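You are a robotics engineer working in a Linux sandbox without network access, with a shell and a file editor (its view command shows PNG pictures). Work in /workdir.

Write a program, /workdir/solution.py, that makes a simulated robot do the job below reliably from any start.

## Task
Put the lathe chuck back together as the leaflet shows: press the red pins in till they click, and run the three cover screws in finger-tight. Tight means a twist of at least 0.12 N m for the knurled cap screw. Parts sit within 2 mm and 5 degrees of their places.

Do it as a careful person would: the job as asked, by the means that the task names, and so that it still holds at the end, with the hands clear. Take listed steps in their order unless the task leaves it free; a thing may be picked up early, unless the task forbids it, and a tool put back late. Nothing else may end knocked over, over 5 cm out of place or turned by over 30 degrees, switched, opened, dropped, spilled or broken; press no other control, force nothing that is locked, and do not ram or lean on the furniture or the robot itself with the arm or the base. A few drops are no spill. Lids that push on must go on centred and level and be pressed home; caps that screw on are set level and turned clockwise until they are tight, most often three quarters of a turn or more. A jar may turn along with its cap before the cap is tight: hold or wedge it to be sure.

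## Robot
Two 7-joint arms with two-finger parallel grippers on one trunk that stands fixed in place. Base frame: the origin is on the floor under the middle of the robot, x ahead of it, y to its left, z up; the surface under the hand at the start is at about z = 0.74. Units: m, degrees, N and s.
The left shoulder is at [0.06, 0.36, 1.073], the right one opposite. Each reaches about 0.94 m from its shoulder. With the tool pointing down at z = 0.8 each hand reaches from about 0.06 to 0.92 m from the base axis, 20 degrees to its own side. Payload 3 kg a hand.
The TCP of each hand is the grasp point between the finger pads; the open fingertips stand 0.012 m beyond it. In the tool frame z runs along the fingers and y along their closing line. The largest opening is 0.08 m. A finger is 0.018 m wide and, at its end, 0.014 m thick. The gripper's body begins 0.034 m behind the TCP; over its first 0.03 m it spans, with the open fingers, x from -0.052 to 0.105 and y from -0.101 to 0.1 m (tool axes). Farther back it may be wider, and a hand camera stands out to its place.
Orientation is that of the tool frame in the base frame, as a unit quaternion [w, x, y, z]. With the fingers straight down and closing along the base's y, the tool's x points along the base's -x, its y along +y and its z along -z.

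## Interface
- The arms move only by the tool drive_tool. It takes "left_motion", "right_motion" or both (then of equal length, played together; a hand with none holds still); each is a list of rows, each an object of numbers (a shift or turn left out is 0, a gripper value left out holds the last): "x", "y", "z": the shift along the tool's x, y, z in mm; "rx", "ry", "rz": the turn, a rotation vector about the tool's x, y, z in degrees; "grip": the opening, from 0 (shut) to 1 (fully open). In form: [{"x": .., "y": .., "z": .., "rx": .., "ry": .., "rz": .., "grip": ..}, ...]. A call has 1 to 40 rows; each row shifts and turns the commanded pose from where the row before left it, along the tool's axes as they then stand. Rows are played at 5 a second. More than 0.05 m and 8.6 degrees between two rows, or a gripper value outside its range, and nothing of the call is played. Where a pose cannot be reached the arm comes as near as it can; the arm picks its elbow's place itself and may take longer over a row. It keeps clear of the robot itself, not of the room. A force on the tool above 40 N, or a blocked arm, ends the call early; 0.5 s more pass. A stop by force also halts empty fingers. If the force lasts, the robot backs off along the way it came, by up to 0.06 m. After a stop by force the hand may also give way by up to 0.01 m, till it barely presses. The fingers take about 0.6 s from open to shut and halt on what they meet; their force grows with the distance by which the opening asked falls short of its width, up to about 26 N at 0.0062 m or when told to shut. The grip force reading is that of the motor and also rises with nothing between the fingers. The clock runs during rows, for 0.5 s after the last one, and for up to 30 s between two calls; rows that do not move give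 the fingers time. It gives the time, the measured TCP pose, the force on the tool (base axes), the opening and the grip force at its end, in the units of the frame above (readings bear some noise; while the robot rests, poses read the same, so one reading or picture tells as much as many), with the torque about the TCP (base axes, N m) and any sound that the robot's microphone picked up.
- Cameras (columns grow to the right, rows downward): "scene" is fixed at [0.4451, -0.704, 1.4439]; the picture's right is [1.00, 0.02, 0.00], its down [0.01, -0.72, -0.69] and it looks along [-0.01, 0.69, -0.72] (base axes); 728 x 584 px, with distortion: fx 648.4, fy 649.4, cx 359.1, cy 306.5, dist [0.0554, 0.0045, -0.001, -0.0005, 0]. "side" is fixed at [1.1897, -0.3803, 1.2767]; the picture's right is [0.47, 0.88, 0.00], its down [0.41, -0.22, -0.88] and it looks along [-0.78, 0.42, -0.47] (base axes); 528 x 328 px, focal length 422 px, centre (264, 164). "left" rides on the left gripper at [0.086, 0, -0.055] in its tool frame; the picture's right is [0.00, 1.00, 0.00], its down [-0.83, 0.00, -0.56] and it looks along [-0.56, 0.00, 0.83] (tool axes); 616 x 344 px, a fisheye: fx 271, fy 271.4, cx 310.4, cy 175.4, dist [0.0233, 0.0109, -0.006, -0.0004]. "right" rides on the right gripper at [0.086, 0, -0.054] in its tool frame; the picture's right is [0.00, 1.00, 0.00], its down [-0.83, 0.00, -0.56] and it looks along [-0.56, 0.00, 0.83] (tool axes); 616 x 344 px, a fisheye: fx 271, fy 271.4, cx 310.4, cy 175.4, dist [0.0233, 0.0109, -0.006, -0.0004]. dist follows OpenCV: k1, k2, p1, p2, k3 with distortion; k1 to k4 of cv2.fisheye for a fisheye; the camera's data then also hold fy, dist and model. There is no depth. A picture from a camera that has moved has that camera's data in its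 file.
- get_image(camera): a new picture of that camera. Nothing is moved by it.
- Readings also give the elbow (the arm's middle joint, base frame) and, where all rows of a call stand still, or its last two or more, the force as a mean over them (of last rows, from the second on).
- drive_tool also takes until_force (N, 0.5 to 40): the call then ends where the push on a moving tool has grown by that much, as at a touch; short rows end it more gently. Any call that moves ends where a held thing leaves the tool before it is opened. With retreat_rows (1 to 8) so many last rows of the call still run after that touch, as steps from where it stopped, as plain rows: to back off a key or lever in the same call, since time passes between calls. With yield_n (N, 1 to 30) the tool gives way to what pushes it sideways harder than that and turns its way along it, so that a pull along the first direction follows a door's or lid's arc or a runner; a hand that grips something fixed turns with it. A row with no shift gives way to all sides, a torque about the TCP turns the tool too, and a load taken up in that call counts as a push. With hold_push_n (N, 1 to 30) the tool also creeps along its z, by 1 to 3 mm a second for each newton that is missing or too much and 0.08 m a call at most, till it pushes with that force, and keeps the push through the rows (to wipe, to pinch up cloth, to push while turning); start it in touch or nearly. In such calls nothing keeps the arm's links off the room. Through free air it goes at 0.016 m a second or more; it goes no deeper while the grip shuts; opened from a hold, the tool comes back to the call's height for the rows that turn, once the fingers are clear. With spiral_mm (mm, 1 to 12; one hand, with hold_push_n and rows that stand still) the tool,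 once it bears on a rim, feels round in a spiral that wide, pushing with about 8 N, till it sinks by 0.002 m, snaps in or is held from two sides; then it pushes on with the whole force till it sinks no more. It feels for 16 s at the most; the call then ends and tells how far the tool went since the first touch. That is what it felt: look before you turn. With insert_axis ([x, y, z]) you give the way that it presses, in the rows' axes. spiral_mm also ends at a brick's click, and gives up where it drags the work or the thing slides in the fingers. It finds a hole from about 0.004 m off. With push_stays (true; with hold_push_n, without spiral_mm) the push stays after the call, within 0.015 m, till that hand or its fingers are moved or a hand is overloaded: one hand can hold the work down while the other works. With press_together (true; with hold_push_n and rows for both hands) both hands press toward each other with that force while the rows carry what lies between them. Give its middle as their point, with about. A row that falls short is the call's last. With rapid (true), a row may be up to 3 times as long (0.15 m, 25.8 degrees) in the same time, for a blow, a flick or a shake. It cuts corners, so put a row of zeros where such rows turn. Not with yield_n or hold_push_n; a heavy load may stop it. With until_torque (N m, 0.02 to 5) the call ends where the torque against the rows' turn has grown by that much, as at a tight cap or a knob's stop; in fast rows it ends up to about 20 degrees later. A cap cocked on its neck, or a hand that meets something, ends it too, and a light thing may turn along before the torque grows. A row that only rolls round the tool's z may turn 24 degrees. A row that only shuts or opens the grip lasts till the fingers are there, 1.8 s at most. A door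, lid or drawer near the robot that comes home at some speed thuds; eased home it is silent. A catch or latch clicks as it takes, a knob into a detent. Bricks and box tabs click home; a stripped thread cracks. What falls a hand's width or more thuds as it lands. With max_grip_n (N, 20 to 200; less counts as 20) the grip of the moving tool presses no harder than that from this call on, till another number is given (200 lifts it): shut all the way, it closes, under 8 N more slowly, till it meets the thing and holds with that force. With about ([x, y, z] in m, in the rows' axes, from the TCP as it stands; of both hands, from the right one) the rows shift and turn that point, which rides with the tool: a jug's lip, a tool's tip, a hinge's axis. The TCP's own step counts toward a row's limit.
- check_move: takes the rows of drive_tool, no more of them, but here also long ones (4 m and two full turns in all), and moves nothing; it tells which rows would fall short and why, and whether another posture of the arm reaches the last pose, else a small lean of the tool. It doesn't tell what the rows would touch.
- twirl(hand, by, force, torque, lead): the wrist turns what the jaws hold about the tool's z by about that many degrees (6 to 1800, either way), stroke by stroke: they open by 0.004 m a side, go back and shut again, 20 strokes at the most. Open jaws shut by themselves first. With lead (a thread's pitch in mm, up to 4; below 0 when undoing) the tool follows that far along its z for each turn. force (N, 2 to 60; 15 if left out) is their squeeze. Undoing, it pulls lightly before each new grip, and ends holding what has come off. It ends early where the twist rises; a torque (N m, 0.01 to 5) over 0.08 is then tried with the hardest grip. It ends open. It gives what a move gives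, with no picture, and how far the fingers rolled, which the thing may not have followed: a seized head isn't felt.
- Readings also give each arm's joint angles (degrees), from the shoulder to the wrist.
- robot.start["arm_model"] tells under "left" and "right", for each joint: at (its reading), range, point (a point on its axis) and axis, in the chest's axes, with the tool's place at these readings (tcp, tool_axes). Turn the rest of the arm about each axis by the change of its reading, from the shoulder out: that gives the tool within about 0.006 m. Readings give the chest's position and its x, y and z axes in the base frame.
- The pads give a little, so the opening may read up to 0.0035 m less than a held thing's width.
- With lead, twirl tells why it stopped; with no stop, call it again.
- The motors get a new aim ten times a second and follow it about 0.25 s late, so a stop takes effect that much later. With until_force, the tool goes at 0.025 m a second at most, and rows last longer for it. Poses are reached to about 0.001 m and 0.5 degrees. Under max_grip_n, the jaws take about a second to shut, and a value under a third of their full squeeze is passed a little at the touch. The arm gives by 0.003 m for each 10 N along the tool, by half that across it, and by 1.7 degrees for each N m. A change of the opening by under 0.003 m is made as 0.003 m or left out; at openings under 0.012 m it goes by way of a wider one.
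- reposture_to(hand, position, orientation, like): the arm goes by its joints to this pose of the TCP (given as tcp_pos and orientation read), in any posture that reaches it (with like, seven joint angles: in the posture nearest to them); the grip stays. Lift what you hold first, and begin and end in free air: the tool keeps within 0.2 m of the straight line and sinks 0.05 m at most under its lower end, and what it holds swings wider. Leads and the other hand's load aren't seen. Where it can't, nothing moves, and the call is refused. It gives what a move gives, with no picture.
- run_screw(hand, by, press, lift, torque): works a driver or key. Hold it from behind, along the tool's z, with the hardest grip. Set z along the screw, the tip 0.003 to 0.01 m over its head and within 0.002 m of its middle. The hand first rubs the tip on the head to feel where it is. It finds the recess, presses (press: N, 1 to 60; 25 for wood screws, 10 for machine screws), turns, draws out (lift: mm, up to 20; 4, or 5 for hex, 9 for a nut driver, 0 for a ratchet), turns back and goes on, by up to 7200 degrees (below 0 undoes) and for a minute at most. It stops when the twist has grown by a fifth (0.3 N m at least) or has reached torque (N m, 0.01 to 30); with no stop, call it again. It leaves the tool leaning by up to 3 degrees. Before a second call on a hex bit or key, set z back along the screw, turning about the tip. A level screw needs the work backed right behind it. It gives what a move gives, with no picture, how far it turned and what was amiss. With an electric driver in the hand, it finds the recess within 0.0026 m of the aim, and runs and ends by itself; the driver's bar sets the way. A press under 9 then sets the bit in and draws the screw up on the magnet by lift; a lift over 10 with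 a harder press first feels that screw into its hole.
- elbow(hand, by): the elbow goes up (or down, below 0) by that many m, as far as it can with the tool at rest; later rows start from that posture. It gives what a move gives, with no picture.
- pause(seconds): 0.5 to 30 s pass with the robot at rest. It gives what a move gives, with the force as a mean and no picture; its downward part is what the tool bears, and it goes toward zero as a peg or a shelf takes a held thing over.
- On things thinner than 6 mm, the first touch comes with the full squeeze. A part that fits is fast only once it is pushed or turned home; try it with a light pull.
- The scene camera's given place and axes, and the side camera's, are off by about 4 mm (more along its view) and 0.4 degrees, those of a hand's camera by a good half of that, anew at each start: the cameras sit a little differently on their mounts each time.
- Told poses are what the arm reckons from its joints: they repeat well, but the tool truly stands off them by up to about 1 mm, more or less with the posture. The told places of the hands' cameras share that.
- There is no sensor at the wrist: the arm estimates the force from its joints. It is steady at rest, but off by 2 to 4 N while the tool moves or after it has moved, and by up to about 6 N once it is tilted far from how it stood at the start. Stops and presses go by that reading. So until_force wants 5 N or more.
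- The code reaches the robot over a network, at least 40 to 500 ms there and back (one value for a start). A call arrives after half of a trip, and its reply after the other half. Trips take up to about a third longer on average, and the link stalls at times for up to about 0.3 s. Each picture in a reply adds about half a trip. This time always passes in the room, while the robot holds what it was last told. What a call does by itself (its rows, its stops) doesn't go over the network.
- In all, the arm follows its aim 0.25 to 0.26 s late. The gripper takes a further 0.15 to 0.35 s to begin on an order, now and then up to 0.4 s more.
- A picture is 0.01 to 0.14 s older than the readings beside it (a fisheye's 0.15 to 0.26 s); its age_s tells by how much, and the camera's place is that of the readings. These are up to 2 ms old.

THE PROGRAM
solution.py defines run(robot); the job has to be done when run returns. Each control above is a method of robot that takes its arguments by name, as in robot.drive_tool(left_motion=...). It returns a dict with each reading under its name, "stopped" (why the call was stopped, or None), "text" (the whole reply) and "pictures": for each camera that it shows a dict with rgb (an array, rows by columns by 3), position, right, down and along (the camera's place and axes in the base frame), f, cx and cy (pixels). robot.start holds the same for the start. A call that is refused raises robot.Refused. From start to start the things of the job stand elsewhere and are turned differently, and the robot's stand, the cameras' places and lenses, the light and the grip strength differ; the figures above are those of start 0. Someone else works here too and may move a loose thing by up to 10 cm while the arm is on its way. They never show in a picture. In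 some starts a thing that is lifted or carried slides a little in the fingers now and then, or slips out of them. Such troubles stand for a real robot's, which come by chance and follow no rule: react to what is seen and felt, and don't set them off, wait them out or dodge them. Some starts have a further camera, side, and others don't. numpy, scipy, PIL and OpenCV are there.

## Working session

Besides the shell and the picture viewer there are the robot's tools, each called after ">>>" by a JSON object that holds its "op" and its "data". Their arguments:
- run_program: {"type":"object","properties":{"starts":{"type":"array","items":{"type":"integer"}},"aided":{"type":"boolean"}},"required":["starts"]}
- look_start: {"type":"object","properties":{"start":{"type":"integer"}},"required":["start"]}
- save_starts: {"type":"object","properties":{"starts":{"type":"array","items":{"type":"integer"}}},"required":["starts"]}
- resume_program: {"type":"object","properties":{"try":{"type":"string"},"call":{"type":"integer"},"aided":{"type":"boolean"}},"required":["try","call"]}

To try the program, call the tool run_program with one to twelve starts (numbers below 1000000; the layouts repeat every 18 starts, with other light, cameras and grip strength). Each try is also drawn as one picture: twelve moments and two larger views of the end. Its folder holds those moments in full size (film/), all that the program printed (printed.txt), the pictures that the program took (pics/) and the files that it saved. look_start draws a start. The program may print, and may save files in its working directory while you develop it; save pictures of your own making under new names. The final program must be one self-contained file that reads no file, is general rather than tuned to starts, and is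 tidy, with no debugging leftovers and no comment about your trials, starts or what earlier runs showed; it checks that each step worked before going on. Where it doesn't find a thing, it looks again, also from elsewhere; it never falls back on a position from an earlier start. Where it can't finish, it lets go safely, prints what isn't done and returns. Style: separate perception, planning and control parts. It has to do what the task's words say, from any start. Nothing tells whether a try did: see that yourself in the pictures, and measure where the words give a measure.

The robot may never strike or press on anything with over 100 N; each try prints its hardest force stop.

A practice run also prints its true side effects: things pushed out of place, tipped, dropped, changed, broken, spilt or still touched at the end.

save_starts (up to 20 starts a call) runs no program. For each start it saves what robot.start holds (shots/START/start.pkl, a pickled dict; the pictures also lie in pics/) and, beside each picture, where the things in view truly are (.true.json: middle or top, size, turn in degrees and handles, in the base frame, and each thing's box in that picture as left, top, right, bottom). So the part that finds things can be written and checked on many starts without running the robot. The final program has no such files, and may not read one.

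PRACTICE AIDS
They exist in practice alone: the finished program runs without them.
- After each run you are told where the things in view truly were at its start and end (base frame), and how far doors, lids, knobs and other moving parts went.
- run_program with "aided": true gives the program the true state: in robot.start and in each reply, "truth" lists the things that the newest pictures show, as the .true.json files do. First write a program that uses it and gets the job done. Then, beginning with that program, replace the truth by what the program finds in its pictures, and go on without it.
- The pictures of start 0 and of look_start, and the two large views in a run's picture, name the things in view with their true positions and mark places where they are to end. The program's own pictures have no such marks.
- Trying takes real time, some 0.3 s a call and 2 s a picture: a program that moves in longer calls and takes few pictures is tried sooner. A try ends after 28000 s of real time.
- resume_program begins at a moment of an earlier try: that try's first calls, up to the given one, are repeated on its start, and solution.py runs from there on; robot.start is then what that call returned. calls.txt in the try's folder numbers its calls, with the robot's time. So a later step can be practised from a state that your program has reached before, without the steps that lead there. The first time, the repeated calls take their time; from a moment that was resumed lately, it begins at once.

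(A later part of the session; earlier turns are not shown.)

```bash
p='/workdir/src/f_planning.py'; s=open(p).read()
s=s.replace("def viewpoint(self, arm, target, earlier=(), ignore=(), distances=(150, 190, 240)):","def viewpoint(self, arm, target, earlier, distances, ignore):")
open(p,'w').write(s)
E
cat > src/i_job.py <<'E'
# ======================================================================================================
# The job
# ======================================================================================================

class Job:
    ATTEMPTS = 6
    # Rounds of places for the left camera, mirrored for the right one: x, y, and the tool's yaw and pitch.
    OVERVIEWS = [[(420, 200, 180, 20), (660, 330, 180, 20)], [(600, 30, 180, 30), (430, 400, 180, 28)],
                 [(380, 10, 180, 15), (700, 200, 150, 25)]]

    def __init__(self, robot):
        link, self.scene = Link(robot), Scene()
        kinematics = {side: Kinematics(robot.start, side) for side in ("left", "right")}
        self.planner = Planner(self.scene, [model.pivots[0] for model in kinematics.values()])
        self.left, self.right = self.arms = [Arm(link, self.planner, *item) for item in kinematics.items()]
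        self.left.other, self.right.other = self.right, self.left
        self.seats = ([Seat(GEAR), Seat(RING)] + [Seat(shape, angle) for shape in (PINION, PIN) for angle in PIN_ANGLES]
                      + [Seat(COVER, SCREW_ANGLES[0])] + [Seat(SCREW, angle) for angle in SCREW_ANGLES])

    def run(self):
        for seat in self.seats:
            if not self.persist(seat):
                break
        self.clear_hands()
        for seat in self.seats:
            if not seat.done:
                print("Not done: the %s at %d degrees round the chuck." % (seat.shape.name, seat.angle))
        if all(seat.done for seat in self.seats):
            print("The chuck is together: the pins are pressed home and the screws are tight.")

    def persist(self, seat):
        """Fits one part, looking afresh and trying again after each setback."""
        for attempt in range(self.ATTEMPTS):
            try:
                if attempt:
                    self.clear_hands()
                if seat.part is None and (attempt or not self.scene.loose(seat.shape)):
                    self.survey(seat.shape, rounds=1 + attempt // 2)
                self.fit(seat)
                return True
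            except Setback as setback:
                print("Setback with the %s: %s." % (seat.shape.name, setback))
        return False

    def clear_hands(self):
        """Leaves tight places, lays down what the hands hold, and parks them."""
        for action in (self.back_out, self.empty_hand, Arm.park):
            for arm in sorted(self.arms, key=lambda arm: arm.load is not None):
                try:
                    action(arm)
                except Setback as setback:
                    print("Setback while clearing the hands: %s." % setback)

    @staticmethod
    def back_out(arm):
        if arm.load is None and arm.way_out and arm.opening > 2.5:
            arm.grip(min(arm.opening + 7, FULL_OPENING))
        arm.withdraw()

    def empty_hand(self, arm):
        if arm.load:
            arm.take_turn()
            self.set_down(arm)

    # ---- looking ----

    def survey(self, needed, rounds):
        """Looks over the table, from further places as long as the chuck or the part needed is missing."""
        wanted, views = Counter(seat.shape for seat in self.seats if seat.part is None), []
        if self.scene.chuck is None:
            for arm in self.arms:
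                arm.lift(max(0, 1070 - arm.tool[2, 3]))
        for done, spots in enumerate(self.OVERVIEWS, 1):
            for arm in sorted(self.arms, key=lambda arm: arm.parked):
                views += self.overview(arm, spots)
            read_scene(self.scene, views, wanted)
            if done >= rounds and self.scene.loose(needed) and self.scene.leaflet is not None:
                break
        if not self.scene.loose(needed):
            raise Setback("it is nowhere to be seen")
        for arm in sorted(self.arms, key=lambda arm: arm.parked):
            if arm.chuck is None:
                self.measure_chuck(arm)

    @staticmethod
    def overview(arm, spots):
        arm.take_turn()
        arm.grip(FULL_OPENING)
        views = []
        for x, y, yaw, pitch in spots:
            tool = downward(np.zeros(3), yaw * arm.sign, pitch)
            arm.travel(frame(origin=vector(x, y * arm.sign, 1145) - place(tool @ arm.mount)) @ tool)
            views.append(arm.look())
        if arm.mount_score < 0.65:
            fit = calibrate_mount(views)
            if fit.score > arm.mount_score:
                arm.mount, arm.mount_score = fit
        for view in views:
            view.mount = arm.mount
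        return views

    def measure_chuck(self, arm):
        """Each arm measures the chuck for itself, so that its own errors drop out."""
        views = arm.close_views(place(self.scene.chuck), (160, 200))
        fit = locate_chuck(self.scene.chuck, views, (0, 60) if arm.other.chuck is None else (0,))
        if fit.score < CHUCK.least_score:
            if arm.other.chuck is None:
                self.scene.chuck = None
            raise Setback("the chuck is not where it seemed to be")
        arm.chuck = self.scene.chuck = fit.pose

    def inspect(self, arm, part):
        views = arm.close_views(part.centre, (190, 240) if isinstance(part.shape, Disc) else (140, 180, 230), [part])
        if not locate(self.scene, part, views):
            self.scene.dismissed.append((part.shape, part.centre))
            raise Setback("it is not where it was seen")

    def check_hold(self, arm):
        """Looks at how the part sits in the fingers now."""
        shape, held = arm.load
        fit = locate_near(shape, arm.look().from_tool(), held)
        arm.load = shape, fit.pose

    # ---- fetching ----

    def fetch(self, seat):
        """Ends with a part for the seat in a hand, held the way it goes in; returns that arm."""
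        part = self.scene.easiest(seat.shape)
        arm = self.left if part.centre[1] > (150 if seat.shape in (PIN, SCREW) else 0) else self.right
        try:
            for _ in range(4):
                self.inspect(arm, part)
                grasp = plan_grasp(self.planner, [arm, arm.other], part, seat)
                if grasp.arm is not arm:
                    arm = grasp.arm
                    self.inspect(arm, part)
                    grasp = plan_grasp(self.planner, [arm], part, seat)
                self.pick(grasp, part)
                if grasp.direct:
                    return self.hand_over(arm, seat) if seat.shape in (PIN, SCREW) else arm
                part = self.set_down(arm)
            raise Setback("it will not lie so that it can be taken")
        except Setback:
            self.scene.troubles.append(part.centre)
            raise

    def pick(self, grasp, part):
        arm, hover = grasp.arm, raised(grasp.tool, HOVER)
        arm.grip(grasp.opening)
        arm.travel(hover)
        arm.settle(hover, 1)
        if not still_there(part, arm.look()):
            raise Setback("it has been moved")
        arm.way_out = [hover]
        if arm.feel(raised(grasp.tool, 8), 10, 5) < 2:
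            arm.settle(raised(grasp.tool, 8), 0.5)
        if arm.feel(grasp.tool, 8, 2) > 1.6:
            raise Setback("the fingers met something on the way down")
        held = inverse(arm.tool) @ part.pose
        if not arm.close_on(grasp.width):
            raise Setback("the fingers closed to %.1f mm, not %.1f mm" % (arm.opening, grasp.width))
        held[1, 3] -= apply(held, getattr(part.shape, "head", 0) * Z)[1]
        arm.load = part.shape, held
        self.scene.parts.remove(part)
        arm.withdraw()

    def set_down(self, arm):
        """Lays the load on the table; returns it as a loose part."""
        tool = plan_set_down(self.planner, arm)
        arm.travel(raised(tool, HOVER))
        arm.way_out = [raised(tool, HOVER)]
        arm.feel(raised(tool, -1), 6)
        part = Part(arm.load[0], arm.tool @ arm.load[1])
        arm.release(min(arm.opening + 10, FULL_OPENING))
        arm.withdraw()
        self.scene.parts.append(part)
        return part

    def hand_over(self, holder, seat):
        """The other hand takes the pin or screw by its head, so that it points along that hand's fingers."""
        taker, shape = holder.other, seat.shape
        offer, take = plan_meeting(self.planner, holder, place(seat.pose(self.scene.chuck)))
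        holder.travel(offer)
        holder.settle(offer, 1.5)
        self.check_hold(holder)
        offered = holder.tool @ holder.load[1]
        taker.grip(2 * shape.radius + 8)
        taker.travel(offered @ take @ shift(z=-70))
        taker.way_out, holder.way_out = [taker.tool], [holder.tool @ shift(z=-50)]
        taker.settle(offered @ take @ shift(z=-22), 1)
        offered = locate_near(shape, taker.look(), offered).pose
        taker.settle(offered @ take @ shift(z=-14), 0.5)
        if taker.feel(offered @ take, 8, 2) > 1.6 or not taker.close_on(2 * shape.radius):
            raise Setback("the other hand did not get hold of it")
        held = inverse(taker.tool) @ offered @ take @ shift(z=HEAD_GRIP)
        held[1, 3] = 0
        holder.release(22)
        taker.load, taker.way_out = (shape, held), []
        holder.withdraw()
        holder.park()
        return taker

    # ---- fitting ----

    def fit(self, seat):
        arm = None
        if seat.part is None:
            arm = self.fetch(seat)
            self.insert(arm, seat)
        finish = {PINION: self.push_pinion, PIN: self.press_pin, COVER: self.check_cover, SCREW: self.run_screw_in}
        if seat.shape in finish:
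            seat.arm = arm or seat.arm
            finish[seat.shape](seat.arm, seat)
        seat.arm, seat.done = None, True
        for arm in self.arms:
            arm.withdraw()

    def insert(self, arm, seat):
        """Lines the part up with its seat, feels it in as far as it goes freely, and lets go."""
        def tool(short):
            return seat.pose(arm.chuck, short) @ turn(Z, roll) @ inverse(arm.load[1])

        def short_of_let_go():
            return (place(tool(seat.let_go)) - place(arm.tool)) @ way

        if seat.shape is SCREW:
            yaw, stroke = plan_stroke(self.planner, arm, seat)
            roll = yaw_of(seat.pose(arm.chuck)) - yaw
        else:
            cost = placing_costs(self.planner, arm, seat, arm.load[1][None])[0]
            if not np.isfinite(cost).any():
                raise Setback("the hand cannot reach its place")
            roll = seat.rolls[cost.argmin()]
        way = unit(place(tool(0)) - place(tool(1)))
        arm.travel(tool(seat.entry))
        arm.way_out = [arm.tool, raised(arm.tool, 25)]
        arm.settle(tool(seat.entry), 1.5)
        self.check_hold(arm)
        arm.settle(tool(seat.entry - 2))
        beyond = 0 if seat.shape is PINION else 2
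        arm.feel(tool(seat.let_go - beyond), 8, 2.5)
        if short_of_let_go() > 1.8:
            arm.search(way, 10, 4)
            arm.feel(tool(seat.let_go - beyond), 8, 2.5)
        if short_of_let_go() > 1.8:
            raise Setback("it stuck %.1f mm short of its place" % short_of_let_go())
        if seat.shape is SCREW:
            self.start_thread(arm, stroke)
        arm.release(seat.release_opening)
        seat.part = Part(seat.shape, seat.pose(self.scene.chuck), fitted=True)
        self.scene.parts.append(seat.part)

    def unseat(self, seat, reason):
        self.scene.parts.remove(seat.part)
        seat.part = None
        raise Setback(reason)

    def come_to(self, arm, pose, opening):
        """Brings the fingers to a pose at the chuck, from close by or from anywhere."""
        if arm.way_out:
            arm.move(pose, 10)
            arm.grip(opening)
        else:
            arm.take_turn()
            arm.grip(opening)
            arm.travel(raised(pose, 25))
        arm.way_out = [pose, raised(pose, 25)]
        arm.settle(pose, 0.7)

    def push_pinion(self, arm, seat):
        """Pushes the pinion home with the side of the shut fingers."""
        def tool(short):
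            return downward(place(seat.pose(arm.chuck, short + PAD_HALF)) + 5.5 * Z, yaw)

        yaws = yaw_of(arm.chuck) + seat.angle + np.array([0, 180])
        yaw = yaws[np.abs(wrap(yaws - yaw_of(arm.tool))).argmin()]
        self.come_to(arm, tool(seat.let_go + 5), 0)
        short = arm.feel(tool(-2), 14, 2) - 2
        if short > 1.8:
            raise Setback("it stands %.1f mm out of its bore" % short)

    def head_height(self, arm, seat):
        """Feels with the shut fingertips how far the head of a pin or screw stands above where it is to end."""
        top = place(seat.pose(arm.chuck)) + (FINGERTIP - seat.shape.back) * Z
        return arm.feel(downward(top - 4 * Z, yaw_of(arm.tool)), 7, 1.5) - 4

    def press_pin(self, arm, seat):
        top = place(seat.pose(arm.chuck)) + (FINGERTIP - PIN.back) * Z
        above = downward(top + (seat.let_go + 4) * Z, yaw_of(arm.tool) if arm.way_out else 180)
        self.come_to(arm, above, 0)
        for step in (2, 3.5, 5):
            arm.drive(arm.rows_to(downward(top - 16 * Z, yaw_of(above)), step), until_force=36)
            arm.move(above)
            height = self.head_height(arm, seat)
            if height < -2.5:
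                self.unseat(seat, "it is not in its hole")
            if height < 1.6:
                return
            arm.move(above)
        raise Setback("it stands %.1f mm proud" % height)

    def check_cover(self, arm, seat):
        arm.withdraw()
        home = seat.pose(arm.chuck)
        fit = locate_disc(seat.part, arm.close_views(place(home), (170, 210), [seat.part]))
        error = difference(home, fit.pose)
        log("NOTE cover", error)

    def start_thread(self, arm, stroke):
        """The first stroke, about the screw's own axis however it sits in the fingers."""
        axis, angles = place(arm.tool @ arm.load[1]), np.arange(8, stroke + 1, 8)
        arm.drive(arm.rows_through(upright(axis - vector(z=angles * SCREW_PITCH / 360), -angles)
                                   @ frame(origin=-axis) @ arm.tool), until_torque=0.3)

    def run_screw_in(self, arm, seat):
        """Turns the screw in, stroke by stroke, until it resists a slow twist; then feels that its head is down."""
        yaw, stroke = plan_stroke(self.planner, arm, seat)
        home, row = place(seat.pose(arm.chuck)) + HEAD_GRIP * Z, {"rz": 24, "z": 24 * SCREW_PITCH / 360}
        if not arm.way_out:
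            self.come_to(arm, downward(home + seat.let_go * Z, yaw), seat.release_opening)
        out = seat.let_go - stroke * SCREW_PITCH / 360
        for _ in range(int(np.ceil(3000 / stroke))):
            self.regrip(arm, seat, downward(home + max(out, 0.5) * Z, yaw))
            stopped = arm.drive([row] * (stroke // 24), until_torque=0.3)
            out -= stroke * SCREW_PITCH / 360
            if stopped or out < -0.5:
                self.regrip(arm, seat, downward(home + max(out, 0.5) * Z, yaw))
                if arm.drive([{"rz": 6}] * min(stroke // 6, 10), until_torque=0.15):
                    break
        else:
            raise Setback("it does not get tight")
        arm.release(seat.release_opening)
        self.come_to(arm, downward(home + (FINGERTIP + seat.let_go) * Z, yaw_of(arm.tool)), 0)
        height = self.head_height(arm, seat)
        log("NOTE screw height", height, out)
        if height > 1.6:
            raise Setback("it is tight with its head %.1f mm up" % height)

    def regrip(self, arm, seat, pose):
        """Opens the fingers, swings back to the pose and shuts them on the screw's head."""
        arm.release(seat.release_opening)
        back = (yaw_of(pose) - yaw_of(arm.tool) + 30) % 360 - 30
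        count = int(np.ceil(abs(back) / 24))
        if count:
            arm.drive([{"rz": float(-back / count)}] * count)
        arm.way_out = [raised(pose, 35)]
        arm.settle(pose, 0.6)
        if not arm.close_on(2 * SCREW.radius):
            self.unseat(seat, "it is not in its hole")


def run(robot):
    Job(robot).run()
E
sed -i 's/^from collections import namedtuple/from collections import Counter, namedtuple/' src/a_geometry.py
sed -i 's/^BORE_DEPTH, PINION_HOME, EAR_TOP = 16.0, 72.0, 5.0/BORE_DEPTH, PINION_HOME, EAR_TOP, SCREW_PITCH = 16.0, 72.0, 5.0, 1.5/' src/b_shapes.py
python dev/t9.py 015_start9
```

```text
[('gear', array([504., 284.])), ('ring', array([371., 107.])), ('over', array([519., 473.])), ('nion', array([ 408., -214.])), ('nion', array([ 422., -151.])), ('nion', array([436., -87.])), (' pin', array([635., 132.])), (' pin', array([402.,  38.])), (' pin', array([ 798., -158.])), ('crew', array([ 738., -158.])), ('crew', array([398., -32.])), ('crew', array([478., -45.]))]
```

```bash
cd /workdir && ls -la . src dev && wc -l src/*.py && cat src/a_geometry.py src/b_shapes.py
```

```text
.:
total 96
drwxr-xr-x  8 agent agent  4096 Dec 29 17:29 .
drwxr-xr-x 22 root  root   4096 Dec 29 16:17 ..
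drwxr-xr-x  2 agent agent  4096 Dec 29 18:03 dev
drwxr-xr-x  2 agent agent  4096 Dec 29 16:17 pics
drwxr-xr-x 23 agent agent  4096 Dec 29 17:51 runs
drwxr-xr-x 65 agent agent  4096 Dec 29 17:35 shots
-rw-r--r--  1 agent agent 58943 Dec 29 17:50 solution.py
drwxr-xr-x  2 agent agent  4096 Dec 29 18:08 src
drwxr-xr-x  3 agent agent  4096 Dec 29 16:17 start0

dev:
total 4008
drwxr-xr-x 2 agent agent    4096 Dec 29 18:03 .
drwxr-xr-x 8 agent agent    4096 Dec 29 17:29 ..
-rw-r--r-- 1 agent agent     224 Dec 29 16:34 ba1.npy
-rw-r--r-- 1 agent agent    1799 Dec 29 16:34 ba1.py
-rw-r--r-- 1 agent agent     415 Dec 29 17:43 build.py
-rw-r--r-- 1 agent agent    1867 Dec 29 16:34 cam0.py
-rw-r--r-- 1 agent agent    2043 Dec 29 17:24 col1.py
-rw-r--r-- 1 agent agent    4361 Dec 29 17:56 core.py
-rw-r--r-- 1 agent agent     654 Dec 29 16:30 e1.py
-rw-r--r-- 1 agent agent     447 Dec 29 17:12 e10.py
-rw-r--r-- 1 agent agent     994 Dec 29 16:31 e2.py
-rw-r--r-- 1 agent agent    1306 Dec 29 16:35 e3.py
-rw-r--r-- 1 agent agent    2683 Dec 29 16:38 e4.py
-rw-r--r-- 1 agent agent    1731 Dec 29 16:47 e5.py
-rw-r--r-- 1 agent agent    2524 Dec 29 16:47 e6.py
-rw-r--r-- 1 agent agent     678 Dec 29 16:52 e7.py
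-rw-r--r-- 1 agent agent    1048 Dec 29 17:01 e8.py
-rw-r--r-- 1 agent agent     769 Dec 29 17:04 e9.py
-rw-r--r-- 1 agent agent     608 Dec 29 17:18 lay.py
-rw-r--r-- 1 agent agent    2621 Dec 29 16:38 lib0.py
-rw-r--r-- 1 agent agent    9226 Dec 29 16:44 lib1.py
-rw-r--r-- 1 agent agent 1384336 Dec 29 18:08 m1.png
-rw-r--r-- 1 agent agent 2554452 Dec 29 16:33 m2.png
-rw-r--r-- 1 agent agent    1498 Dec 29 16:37 me1.py
-rw-r--r-- 1 agent agent    1643 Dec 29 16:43 me2.py
-rw-r--r-- 1 agent agent     630 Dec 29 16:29 montage.py
-rw-r--r-- 1 agent agent     619 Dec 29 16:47 show.py
-rw-r--r-- 1 agent agent     926 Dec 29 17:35 t1.py
-rw-r--r-- 1 agent agent    1721 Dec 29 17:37 t2.py
-rw-r--r-- 1 agent agent    1475 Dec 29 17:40 t3.py
-rw-r--r-- 1 agent agent     401 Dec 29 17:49 t4.py
-rw-r--r-- 1 agent agent     622 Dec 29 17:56 t5.py
-rw-r--r-- 1 agent agent    1575 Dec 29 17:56 t6.py
-rw-r--r-- 1 agent agent    1258 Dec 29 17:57 t7.py
-rw-r--r-- 1 agent agent    1027 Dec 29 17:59 t8.py
-rw-r--r-- 1 agent agent     548 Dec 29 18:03 t9.py
-rw-r--r-- 1 agent agent    3020 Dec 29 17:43 tail.py
-rw-r--r-- 1 agent agent    1340 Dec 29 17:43 x1.py
-rw-r--r-- 1 agent agent    2116 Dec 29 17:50 x2.py

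src:
total 104
drwxr-xr-x 2 agent agent  4096 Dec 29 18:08 .
drwxr-xr-x 8 agent agent  4096 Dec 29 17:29 ..
-rw-r--r-- 1 agent agent  4211 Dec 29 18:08 a_geometry.py
-rw-r--r-- 1 agent agent 12074 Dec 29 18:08 b_shapes.py
-rw-r--r-- 1 agent agent  7309 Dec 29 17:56 c_fit.py
-rw-r--r-- 1 agent agent 15520 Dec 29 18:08 d_scene.py
-rw-r--r-- 1 agent agent  3727 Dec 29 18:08 e_close.py
-rw-r--r-- 1 agent agent 10643 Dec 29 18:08 f_planning.py
-rw-r--r-- 1 agent agent 10491 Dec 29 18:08 g_grasps.py
-rw-r--r-- 1 agent agent  6137 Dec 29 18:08 h_control.py
-rw-r--r-- 1 agent agent 15966 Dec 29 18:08 i_job.py
  132 src/a_geometry.py
  214 src/b_shapes.py
  141 src/c_fit.py
  288 src/d_scene.py
   65 src/e_close.py
  175 src/f_planning.py
  192 src/g_grasps.py
  146 src/h_control.py
  353 src/i_job.py
 1706 total
"""Reassembles the lathe chuck: scroll gear, thrust ring, three pinions, three pins, cover, three screws.

Lengths are in mm and angles in degrees; poses are 4x4 matrices, and most helpers also take stacks of them.
The parts of this file: geometry, the known shapes, perception, planning, control, and the job itself.
"""
import copy
from collections import Counter, namedtuple

import cv2
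import numpy as np
from scipy.spatial import cKDTree
from scipy.spatial.transform import Rotation

# ======================================================================================================
# Geometry
# ======================================================================================================

X, Y, Z = np.eye(3)


def unit(v):
    return v / (np.linalg.norm(v, axis=-1, keepdims=True) + 1e-12)


def vector(x=0.0, y=0.0, z=0.0):
    return np.stack(np.broadcast_arrays(x, y, z), -1).astype(float)


def heading(degrees):
    return vector(np.cos(np.radians(degrees)), np.sin(np.radians(degrees)))


def wrap(degrees, period=360.0):
    return (degrees + period / 2) % period - period / 2


def ramp(value, low, high):
    return np.clip((value - low) / (high - low), 0, 1)


def combinations(*axes):
    """Every combination of the values given, as one flat array for each argument."""
    return [grid.ravel() for grid in np.meshgrid(*axes, indexing="ij")]


def frame(axes=np.eye(3), origin=np.zeros(3)):
    axes, origin = np.asarray(axes, float), np.asarray(origin, float)
    pose = np.zeros(np.broadcast_shapes(axes.shape[:-2], origin.shape[:-1]) + (4, 4))
    pose[..., :3, :3], pose[..., :3, 3], pose[..., 3, 3] = axes, origin, 1
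    return pose


def shift(x=0.0, y=0.0, z=0.0):
    return frame(origin=vector(x, y, z))


def turn(axis, degrees):
    angle = np.radians(np.asarray(degrees, float))[..., None, None]
    cross = np.cross(np.eye(3), np.asarray(axis, float)[..., None, :])
    return frame(np.eye(3) + np.sin(angle) * cross + (1 - np.cos(angle)) * cross @ cross)


def motion(six):
    """The pose of a shift and a rotation vector."""
    return frame(turn(unit(six[..., 3:]), np.linalg.norm(six[..., 3:], axis=-1))[..., :3, :3], six[..., :3])


def difference(start, end):
    """The motion from start to end, in the axes of start."""
    step = inverse(start) @ end
    return np.r_[step[:3, 3], Rotation.from_matrix(step[:3, :3]).as_rotvec(degrees=True)]


def inverse(pose):
    axes = np.swapaxes(pose[..., :3, :3], -1, -2)
    return frame(axes, -(axes @ pose[..., :3, 3:])[..., 0])


def apply(pose, points):
    """Carries points by a pose; a stack of poses gives a stack of point sets."""
    moved = np.atleast_2d(points) @ np.swapaxes(pose[..., :3, :3], -1, -2) + pose[..., None, :3, 3]
    return moved[..., 0, :] if np.ndim(points) == 1 else moved


def place(pose):
    return pose[..., :3, 3]


def axis_of(pose, index=2):
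    return pose[..., :3, index]


def yaw_of(pose, index=0):
    return np.degrees(np.arctan2(pose[..., 1, index], pose[..., 0, index]))


def angle_between(a, b):
    return np.degrees(np.arccos(np.clip((unit(a) * unit(b)).sum(-1), -1, 1)))


def level_distance(a, b):
    return np.linalg.norm((np.asarray(a) - b)[..., :2], axis=-1)


def upright(origin, yaw=0.0):
    return frame(origin=origin) @ turn(Z, yaw)


def lying(origin, yaw, rise=0.0):
    """A pose whose z points along yaw and rises by that angle, with x on top."""
    return upright(origin, yaw) @ turn(Y, -np.asarray(rise)) @ frame(np.stack([Z, -Y, X], 1))


def downward(origin, yaw, pitch=0.0):
    """A tool pose: fingers down, the camera's side towards yaw, the tips swung to that side by pitch."""
    return upright(origin, yaw) @ turn(Y, -np.asarray(pitch)) @ turn(X, 180)


def raised(pose, height):
    return shift(z=height) @ pose


def box_distance(points, low, high):
    beyond = np.maximum(np.subtract(low, points), points - high)
    return np.linalg.norm(np.maximum(beyond, 0), axis=-1) + np.minimum(beyond.max(-1), 0)


def tube_distance(points, bottom, top, outer, inner=-np.inf):
    radial_axial = np.stack([np.hypot(points[..., 0], points[..., 1]), points[..., 2]], -1)
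    return box_distance(radial_axial, (inner, bottom), (outer, top))


# ======================================================================================================
# Known shapes
# ======================================================================================================

# A tint is the way a surface stands out from its surroundings, in (log red/green, log blue/green, log light).
ANY, RED, GREEN, ORANGE, BEIGE, DARK, STEEL = range(7)
TINTS = np.array([[0, 0, 0], [2, 0, 0], [-2.5, -2.5, 0], [2.5, -2.5, 0], [0, -7, 0], [0, 0, -2.5], [5, -5, 0]])

# Points along edges. An edge with a drop tops a wall, whose foot is the outline where the wall faces the eye.
Edges = namedtuple("Edges", "point tangent outward drop inside outside")


def joined(pieces):
    return Edges(*map(np.concatenate, zip(*pieces)))


def chosen(edges, keep):
    return Edges(*(field[keep] for field in edges))


def edges_at(point, tangent, outward, inside=ANY, outside=ANY, drop=0.0):
    ones = np.ones(len(point), int)
    return Edges(point, tangent * ones[:, None], outward * ones[:, None], drop * ones, inside * ones, outside * ones)


def line_edges(start, end, outward, count, inside, drop=0.0):
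    start, end = np.asarray(start, float), np.asarray(end, float)
    along = (np.arange(count)[:, None] + 0.5) / count
    return edges_at(start + along * (end - start), unit(end - start), outward, inside, drop=drop)


def circle_edges(centre, radius, inside=ANY, drop=0.0, hole=False, count=None):
    count = count or int(np.clip(2.5 * radius, 16, 72))
    radial = heading(360 * (np.arange(count) + 0.5) / count)
    return edges_at(centre + radius * radial, np.cross(Z, radial), -radial if hole else radial, inside, drop=drop)


class Shape:
    """A solid of revolution about z, given by the corners (z, radius, tint of the face that follows),
    with further edges of its own. `blank` tells where on it no edge is to be looked for, and `least_score` how well
    it has to fit a picture to be believed."""

    def __init__(self, name, profile=(), extra=(), blank=None, least_score=0.22):
        self.name, self.extra, self.blank, self.least_score = name, list(extra), blank, least_score
        corners = np.array(profile, float).reshape(-1, 3)
        self.z, self.r, self.tint = corners[:, 0], corners[:, 1], corners[:-1, 2].astype(int)
        self.rims = [circle_edges(z * Z, r) for z, r in zip(self.z, self.r) if r > 0]

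    def first_hit(self, eye, targets):
        """How far along the way from the eye to each target the solid is met (1 at the target), and its tint."""
        rise = np.where(np.diff(self.z) == 0, 1e-3, np.diff(self.z))
        slope, way = np.diff(self.r) / rise, (targets - eye)[:, None, :]
        r_eye, r_way = self.r[:-1] + slope * (eye[2] - self.z[:-1]), slope * way[..., 2]
        a = way[..., 0] ** 2 + way[..., 1] ** 2 - r_way ** 2
        b = way[..., 0] * eye[0] + way[..., 1] * eye[1] - r_eye * r_way
        square = b ** 2 - a * (eye[0] ** 2 + eye[1] ** 2 - r_eye ** 2)
        t = (-b + np.array([-1, 1])[:, None, None] * np.sqrt(np.abs(square))) / (a + 1e-12)
        share = (eye[2] + t * way[..., 2] - self.z[:-1]) / rise
        t = np.where((square > 0) & (share >= 0) & (share <= 1) & (t > 0), t, np.inf).min(0)
        return t.min(1), np.where(np.isfinite(t.min(1)), self.tint[t.argmin(1)], ANY)

    def flanks(self, eye):
        """The lines along which the eye grazes the round faces."""
        out, bearing = np.hypot(eye[0], eye[1]) + 1e-9, np.degrees(np.arctan2(eye[1], eye[0]))
        for z0, z1, r0, r1 in zip(self.z, self.z[1:], self.r, self.r[1:]):
            cosine = (r0 + (r1 - r0) * (eye[2] - z0) / (z1 - z0)) / out if abs(z1 - z0) > 3 else 1
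            for side in (-1, 1) if abs(cosine) < 1 else ():
                radial = heading(bearing + side * np.degrees(np.arccos(cosine)))
                yield line_edges(z0 * Z + r0 * radial, z1 * Z + r1 * radial, radial, 6, ANY)

    def outline(self, eye):
        """The edges that an eye at this place in the shape's frame sees, with the tints on both sides."""
        pieces = [e._replace(point=e.point - Z * (e.drop * (((eye - e.point) * e.outward).sum(1) > 0))[:, None])
                  for e in self.extra]
        if not self.rims:
            return joined(pieces)
        own = joined(self.rims + list(self.flanks(eye)))
        if self.blank:
            own = chosen(own, ~self.blank(own.point))
        across = unit(np.cross(own.point - eye, own.tangent))
        own = own._replace(outward=across, inside=self.first_hit(eye, own.point - 0.4 * across)[1],
                           outside=self.first_hit(eye, own.point + 0.4 * across)[1])
        edges = joined([own] + pieces)
        hidden_by = (1 - self.first_hit(eye, edges.point)[0]) * np.linalg.norm(edges.point - eye, axis=1)
        return chosen(edges, hidden_by < 0.6)

    def distance(self, points):
        """The distance from points in the shape's frame to a stack of cylinders that holds it."""
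        return np.min([tube_distance(points, min(z0, z1), max(z0, z1), max(r0, r1))
                       for z0, z1, r0, r1 in zip(self.z, self.z[1:], self.r, self.r[1:]) if z1 > z0 + 3], 0)


class Rod(Shape):
    """A pin, screw or pinion: z runs from its thick end to the end that goes in first.
    `head` is the z of the thick part's middle, `shank` the width of the thin part."""

    def __init__(self, name, profile, head, shank=None, **more):
        super().__init__(name, profile, **more)
        self.back, self.tip, self.radius = self.z.min(), self.z.max(), self.r.max()
        self.head, self.shank = head, shank
        self.middle = (self.back + self.tip) / 2


class Disc(Shape):
    """The gear, ring or cover, with z up from its underside. It is held by its hub, with the TCP at grip_height,
    and its underside comes to rest at seat, measured up from the chuck's rim."""

    def __init__(self, name, profile, hub, grip_height, seat, **more):
        super().__init__(name, profile, **more)
        self.hub, self.grip_height, self.seat = hub, grip_height, seat
        self.back, self.tip, self.middle = 0.0, self.z.max(), self.z.max() / 2
        self.radius = max(np.linalg.norm(edges.point[:, :2], axis=1).max() for edges in self.rims + self.extra)

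    def distance(self, points):
        return np.minimum(super().distance(points), tube_distance(points, 0, 8, self.radius))


TABLE = 740.0
RIM_HEIGHT, PLATE_HEIGHT = 70.0, 10.0
PLATE_TOP, CAVITY_FLOOR = PLATE_HEIGHT - RIM_HEIGHT, -36.0
RIM_RADIUS, CAVITY_RADIUS, PLATE_RADIUS, HOLE_CIRCLE = 69.3, 50.6, 97.5, 60.0
PIN_ANGLES, SCREW_ANGLES = (0, 120, 240), (60, 180, 300)
BORE_DEPTH, PINION_HOME, EAR_TOP, SCREW_PITCH = 16.0, 72.0, 5.0, 1.5
BLOCK_SIZE, BLOCK_STEPS = (157.0, 210.0), (10.0, 18.0)
CRADLE_PLACES, CRADLE_HEIGHT, RAIL_HEIGHT = (-65, 0, 65), 21.0, 16.3
BLOCK_HOLES = vector(*combinations((13, 58.5), CRADLE_PLACES, BLOCK_STEPS[1]))
LEAFLET_SIZE = (193.0, 420.0, 265.0)


def under_ear(points):
    bearing = wrap(np.degrees(np.arctan2(points[:, 1], points[:, 0])), 120)
    return (np.abs(bearing) < 16) & (np.hypot(points[:, 0], points[:, 1]) > 45)


def ear_edges():
    for angle in PIN_ANGLES:
        out, side, top = heading(angle), heading(angle + 90), 7.7 * Z
        yield circle_edges(HOLE_CIRCLE * out + top, 5.5, GREEN, drop=4.2, hole=True, count=20)
        yield line_edges(69.3 * out - 3 * side + top, 69.3 * out + 3 * side + top, out, 3, GREEN, drop=4.2)
        for sign in (-1, 1):
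            yield line_edges(53 * out + sign * 12.2 * side + top, 63 * out + sign * 10 * side + top, sign * side,
                             5, GREEN, drop=4.2)


def block_edges():
    (x, y), (low, high) = np.array(BLOCK_SIZE) / 2, BLOCK_STEPS
    yield line_edges((-x, -y, low), (-x, y, low), -X, 24, BEIGE, low)
    yield line_edges((x, -y, high), (x, y, high), X, 24, BEIGE, high)
    for sign in (-1, 1):
        yield line_edges((-x, sign * y, low), (0, sign * y, low), sign * Y, 10, BEIGE, low)
        yield line_edges((0, sign * y, high), (x, sign * y, high), sign * Y, 10, BEIGE, high)
    for hole in BLOCK_HOLES:
        yield circle_edges(hole, 5 if hole[0] > 30 else 3.3, DARK, count=8)


def leaflet_edges():
    x, y, height = LEAFLET_SIZE[0] / 2, LEAFLET_SIZE[1] / 2, LEAFLET_SIZE[2]
    yield line_edges((-x, -y, 0), (-x, y, 0), -X, 30, STEEL)
    for sign in (-1, 1):
        yield line_edges((-x, sign * y, 0), (-x / 2, sign * y, height / 2), sign * Y, 15, STEEL)


PIN = Rod("red pin", [(-10.7, 0, RED), (-10.7, 5.8, RED), (0, 6.15, RED), (0, 2.85, STEEL), (9.8, 2.85, STEEL),
                      (9.8, 0, ANY)], head=-5.4, shank=6)
SCREW = Rod("screw", [(-9.9, 0, DARK), (-9.9, 7.95, DARK), (0, 8.1, DARK), (0, 4.65, DARK), (12.8, 4.0, DARK),
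                      (12.8, 0, ANY)], head=-5, shank=8, extra=[circle_edges(-9.9 * Z, 4.2, DARK, count=12)])
PINION = Rod("pinion", [(0.3, 0, STEEL), (0.3, 8.8, STEEL), (9, 8.8, STEEL), (9, 4.7, STEEL), (18, 4.7, STEEL),
                        (18, 8.9, STEEL), (27, 8.95, DARK), (46.3, 5.45, DARK), (46.3, 0, ANY)], head=13.5,
             least_score=0.14)
GEAR = Disc("scroll gear", [(1, 20.1, DARK), (1.7, 49.65, DARK), (8.8, 49.25, DARK), (10.9, 25.85, DARK),
                            (23.9, 25.6, DARK), (23.7, 20.4, DARK), (1, 20.1, ANY)],
            hub=52, grip_height=27, seat=-36.0)
RING = Disc("thrust ring", [(0.5, 20.45, ORANGE), (0.7, 25.8, ORANGE), (8.3, 25.6, ORANGE), (8.2, 20.45, ORANGE),
                            (0.5, 20.45, ANY)], hub=52, grip_height=13.5, seat=-12.0)
COVER = Disc("cover", [(1.4, 14.65, GREEN), (3.6, 52.2, GREEN), (7.9, 51.4, GREEN), (8.3, 26.9, GREEN),
                       (19.6, 26.85, GREEN), (19.7, 15.15, GREEN), (1.4, 14.65, ANY)],
             hub=54, grip_height=23, seat=-2.5, extra=ear_edges(), blank=under_ear)
CHUCK = Shape("chuck", [(PLATE_TOP - PLATE_HEIGHT, PLATE_RADIUS, DARK), (PLATE_TOP, PLATE_RADIUS, DARK),
                        (PLATE_TOP, RIM_RADIUS, STEEL), (0, RIM_RADIUS, STEEL), (-0.9, CAVITY_RADIUS, STEEL),
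                        (CAVITY_FLOOR, CAVITY_RADIUS, STEEL), (CAVITY_FLOOR, 0, ANY)],
              extra=[circle_edges(HOLE_CIRCLE * heading(angle), radius, DARK)
                     for angles, radius in ((PIN_ANGLES, 3.75), (SCREW_ANGLES, 5.25)) for angle in angles],
              blank=lambda points: (points[:, 2] < -30) & (np.hypot(points[:, 0], points[:, 1]) < RIM_RADIUS + 1))
BLOCK = Shape("block", extra=block_edges())
LEAFLET = Shape("leaflet", extra=leaflet_edges())

# The hand camera in the tool's frame, as drawn; each one sits a little off it.
CAMERA_MOUNT = shift(85.7, 0, -54.3) @ turn(Y, -34.27) @ turn(Z, 90)
FINGERTIP, PAD_BACK, PAD_HALF, PAD_THICKNESS, FINGER_THICKNESS, FULL_OPENING = 12.0, -6.0, 9.0, 10.0, 14.5, 80.0
PAD_LOOK = (8.35, -4.8, 9.25, 9.65)


def finger_boxes(opening):
    """The fingers as boxes (low corner, high corner) in the tool's frame."""
    steps = np.array([[(-PAD_HALF, 0, PAD_BACK), (PAD_HALF, FINGER_THICKNESS, FINGERTIP)],
                      [(-10, 9, -15), (10, 21, PAD_BACK)], [(-11, 12, -34), (11, 28, -15)]]) + opening / 2 * Y
    return np.concatenate([steps, np.sort(steps * [1, -1, 1], axis=1)])


def pad_shape(opening, mount):
    """The edges of the dark finger pads, in the frame of a camera with this mount."""
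    front, back, tip, thickness = PAD_LOOK
    pieces = []
    for sign in (-1, 1):
        inner, outer = sign * (opening / 2 + 3), sign * (opening / 2 + thickness)
        pieces += [line_edges((front, outer, back + 1), (front, outer, tip - 1), sign * Y, 10, DARK),
                   line_edges((2 - PAD_HALF, outer, back), (front - 2, outer, back), sign * Y, 10, DARK),
                   line_edges((front, inner, tip), (front, outer - sign, tip), Z, 8, DARK)]
    edges, to_camera = joined(pieces), inverse(mount)
    return Shape("pads", extra=[edges._replace(point=apply(to_camera, edges.point),
                                               tangent=edges.tangent @ to_camera[:3, :3].T,
                                               outward=edges.outward @ to_camera[:3, :3].T)])
```

```bash
cd /workdir && cat src/c_fit.py
```

```text
# ======================================================================================================
# Perception: pictures, and fitting a known shape to their edges
# ======================================================================================================

def tone_of(rgb):
    logs = np.log(rgb + 6)
    return np.stack([logs[..., 0] - logs[..., 1], logs[..., 2] - logs[..., 1], logs.mean(-1)], -1)


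def told_camera_pose(picture):
    u, _, v = np.linalg.svd(np.array([picture["right"], picture["down"], picture["along"]], float).T)
    return frame(u @ v, 1000 * np.array(picture["position"]))


def blocked_by_boxes(boxes, eye, targets):
    """Whether the way from the eye to each target leads through one of the boxes."""
    crossings = (boxes - eye) / ((targets - eye)[:, None, None, :] + 1e-9)
    enter, leave = crossings.min(2).max(-1), crossings.max(2).min(-1)
    return ((enter < leave) & (enter < 0.99) & (leave > 0)).any(1)


class View:
    """A picture from a hand's fisheye camera, with the poses of camera and tool when it was taken."""

    def __init__(self, picture, tool, mount, opening):
        self.tool, self.mount, self.opening = tool, mount, opening
        self.focal = np.array([picture["f"], picture.get("fy", picture["f"])])
        self.centre, self.distortion = np.array([picture["cx"], picture["cy"]]) - 0.5, picture.get("dist", [0] * 4)
        self.rgb = cv2.GaussianBlur(np.asarray(picture["rgb"], np.float32), (0, 0), 0.6)
        self.size = np.array(self.rgb.shape[1::-1])

    @property
    def pose(self):
        return self.tool @ self.mount

    def from_tool(self):
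        """The same picture, with the tool's frame in place of the base frame."""
        view = copy.copy(self)
        view.tool = frame()
        return view

    def project(self, points):
        local = apply(inverse(self.pose), points)
        off_axis = np.hypot(local[..., 0], local[..., 1]) + 1e-9
        angle = np.minimum(np.arctan2(off_axis, local[..., 2]), 1.4)
        bent = angle * np.polyval(np.r_[self.distortion[3::-1], 1], angle ** 2)
        return self.centre + self.focal * local[..., :2] * (bent / off_axis)[..., None]

    def in_picture(self, pixels):
        inside = (pixels > 3).all(-1) & (pixels < self.size - [4, 22]).all(-1)
        return inside & (np.linalg.norm((pixels - self.centre) / self.focal, axis=-1) < 1.08)

    def sees(self, points):
        seen = self.in_picture(self.project(points))
        if self.opening is None:
            return seen
        return seen & ~blocked_by_boxes(finger_boxes(self.opening), place(self.mount),
                                        apply(inverse(self.tool), points))

    def sample(self, pixels, image=None):
        pixels = np.asarray(pixels, np.float32)
        return cv2.remap(self.rgb if image is None else image, pixels[..., 0], pixels[..., 1], cv2.INTER_LINEAR,
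                         borderMode=cv2.BORDER_REPLICATE)


Matches = namedtuple("Matches", "view point pixel normal weight strength")
Fit = namedtuple("Fit", "pose score")


def match_edges(shape, pose, view, reach):
    """For each visible edge point, the likeliest edge in the picture within about `reach` pixels across it."""
    edges = shape.outline(apply(inverse(pose), place(view.pose)))
    edges = chosen(edges, view.sees(apply(pose, edges.point)))
    if len(edges.point) < 3:
        return None
    pixel, ahead, outside = (view.project(apply(pose, edges.point + 0.2 * step))
                             for step in (0, edges.tangent, edges.outward))
    normal = unit(ahead - pixel) @ [[0, 1], [-1, 0]]
    normal *= np.sign(((outside - pixel) * normal).sum(1))[:, None]
    half = int(5 * reach) + 5
    offsets = np.arange(-half, half + 1) / 2
    colour = view.sample(pixel[:, None] + offsets[:, None] * normal[:, None])
    contrast = (np.linalg.norm(colour[:, 6:-2] - colour[:, 2:-6], axis=-1)
                / (np.linalg.norm(colour[:, 8:] + colour[:, :-8], axis=-1) / 2 + 60))
    tone = tone_of(colour)
    step, offsets = tone[:, :-8] - tone[:, 8:], offsets[4:-4]
    agreement = []
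    for tint, sign in ((edges.inside, 1), (edges.outside, -1)):
        along = sign * (step * TINTS[tint][:, None]).sum(-1)
        agreement.append(np.clip(np.where((tint == STEEL)[:, None], np.abs(along), along), 0, 1))
    crease = (edges.inside == edges.outside)[:, None]
    strength = contrast / (contrast + 0.15) * np.where(crease, 0.45, 0.15 + 0.85 * np.maximum(*agreement))
    before, here, after = contrast[:, :-2], contrast[:, 1:-1], contrast[:, 2:]
    merit = strength[:, 1:-1] * (here >= before) * (here >= after) * np.exp(-0.5 * (offsets[1:-1] / reach) ** 2)
    best = np.arange(len(pixel)), merit.argmax(1)
    between = 0.25 * (before - after)[best] / ((before + after - 2 * here)[best] - 1e-9)
    found = pixel + (offsets[1:-1][best[1]] + np.clip(between, -0.25, 0.25))[:, None] * normal
    return Matches(view, edges.point, found, normal, merit[best] ** 2, merit[best] / np.where(crease[:, 0], 0.6, 1))


def fit_shape(shape, views, guess, spread, reaches=(5, 3, 1.5, 1.2), pivot=0.0):
    """Moves the shape from its guessed pose onto the edges in the views. `spread` says how far it may be off along
    and about its own axes, turning about the point `pivot` on z. The score (0 to 1) tells how well it fits."""
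    def posed(values):
        return guess @ shift(z=pivot) @ motion(values * spread) @ shift(z=-pivot)

    spread, state, score = np.asarray(spread, float), np.zeros(6), 0.0
    for reach in reaches:
        matches = [m for m in (match_edges(shape, posed(state), view, reach) for view in views) if m]
        if not matches:
            return Fit(guess, 0.0)
        weight = np.concatenate([m.weight for m in matches])
        score = float(np.concatenate([m.strength for m in matches]).mean())
        for _ in range(3):
            poses = posed(state + 1e-3 * np.vstack([np.zeros(6), np.eye(6)]))
            error = np.hstack([((m.view.project(apply(poses, m.point)) - m.pixel) * m.normal).sum(-1)
                               for m in matches])
            slope = (error[1:] - error[0]) / 1e-3
            trust = 1.5 * weight / (1 + (error[0] / (0.5 * reach)) ** 2)
            state -= np.linalg.solve(slope * trust @ slope.T + np.eye(6), slope * trust @ error[0] + state)
    return Fit(posed(state), score)


def best_fit(shape, views, guesses, spread, reach=5, pivot=0.0):
    """Tries many guesses roughly, and refines the three best."""
    rough = [fit_shape(shape, views, guess, spread, (reach, reach / 2, 1.5), pivot) for guess in guesses]
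    fits = [fit_shape(shape, views, fit.pose, spread, (2.5, 1.5, 1.2, 1.2), pivot)
            for fit in sorted(rough, key=lambda fit: -fit.score)[:3]]
    return max(fits, key=lambda fit: fit.score)


def calibrate_mount(views):
    """The camera's true pose on the hand, from where the finger pads appear in pictures with the jaws open."""
    views, told = [view.from_tool() for view in views], views[0].mount
    for view in views:
        view.opening = None
    along, across = combinations((-2.5, 0, 2.5), (-2.5, 0, 2.5))
    fit = best_fit(pad_shape(FULL_OPENING, told), views, told @ shift(along, across), (2, 2, 2, 0.15, 0.15, 0.15))
    return Fit(told @ inverse(fit.pose) @ told, fit.score)
```

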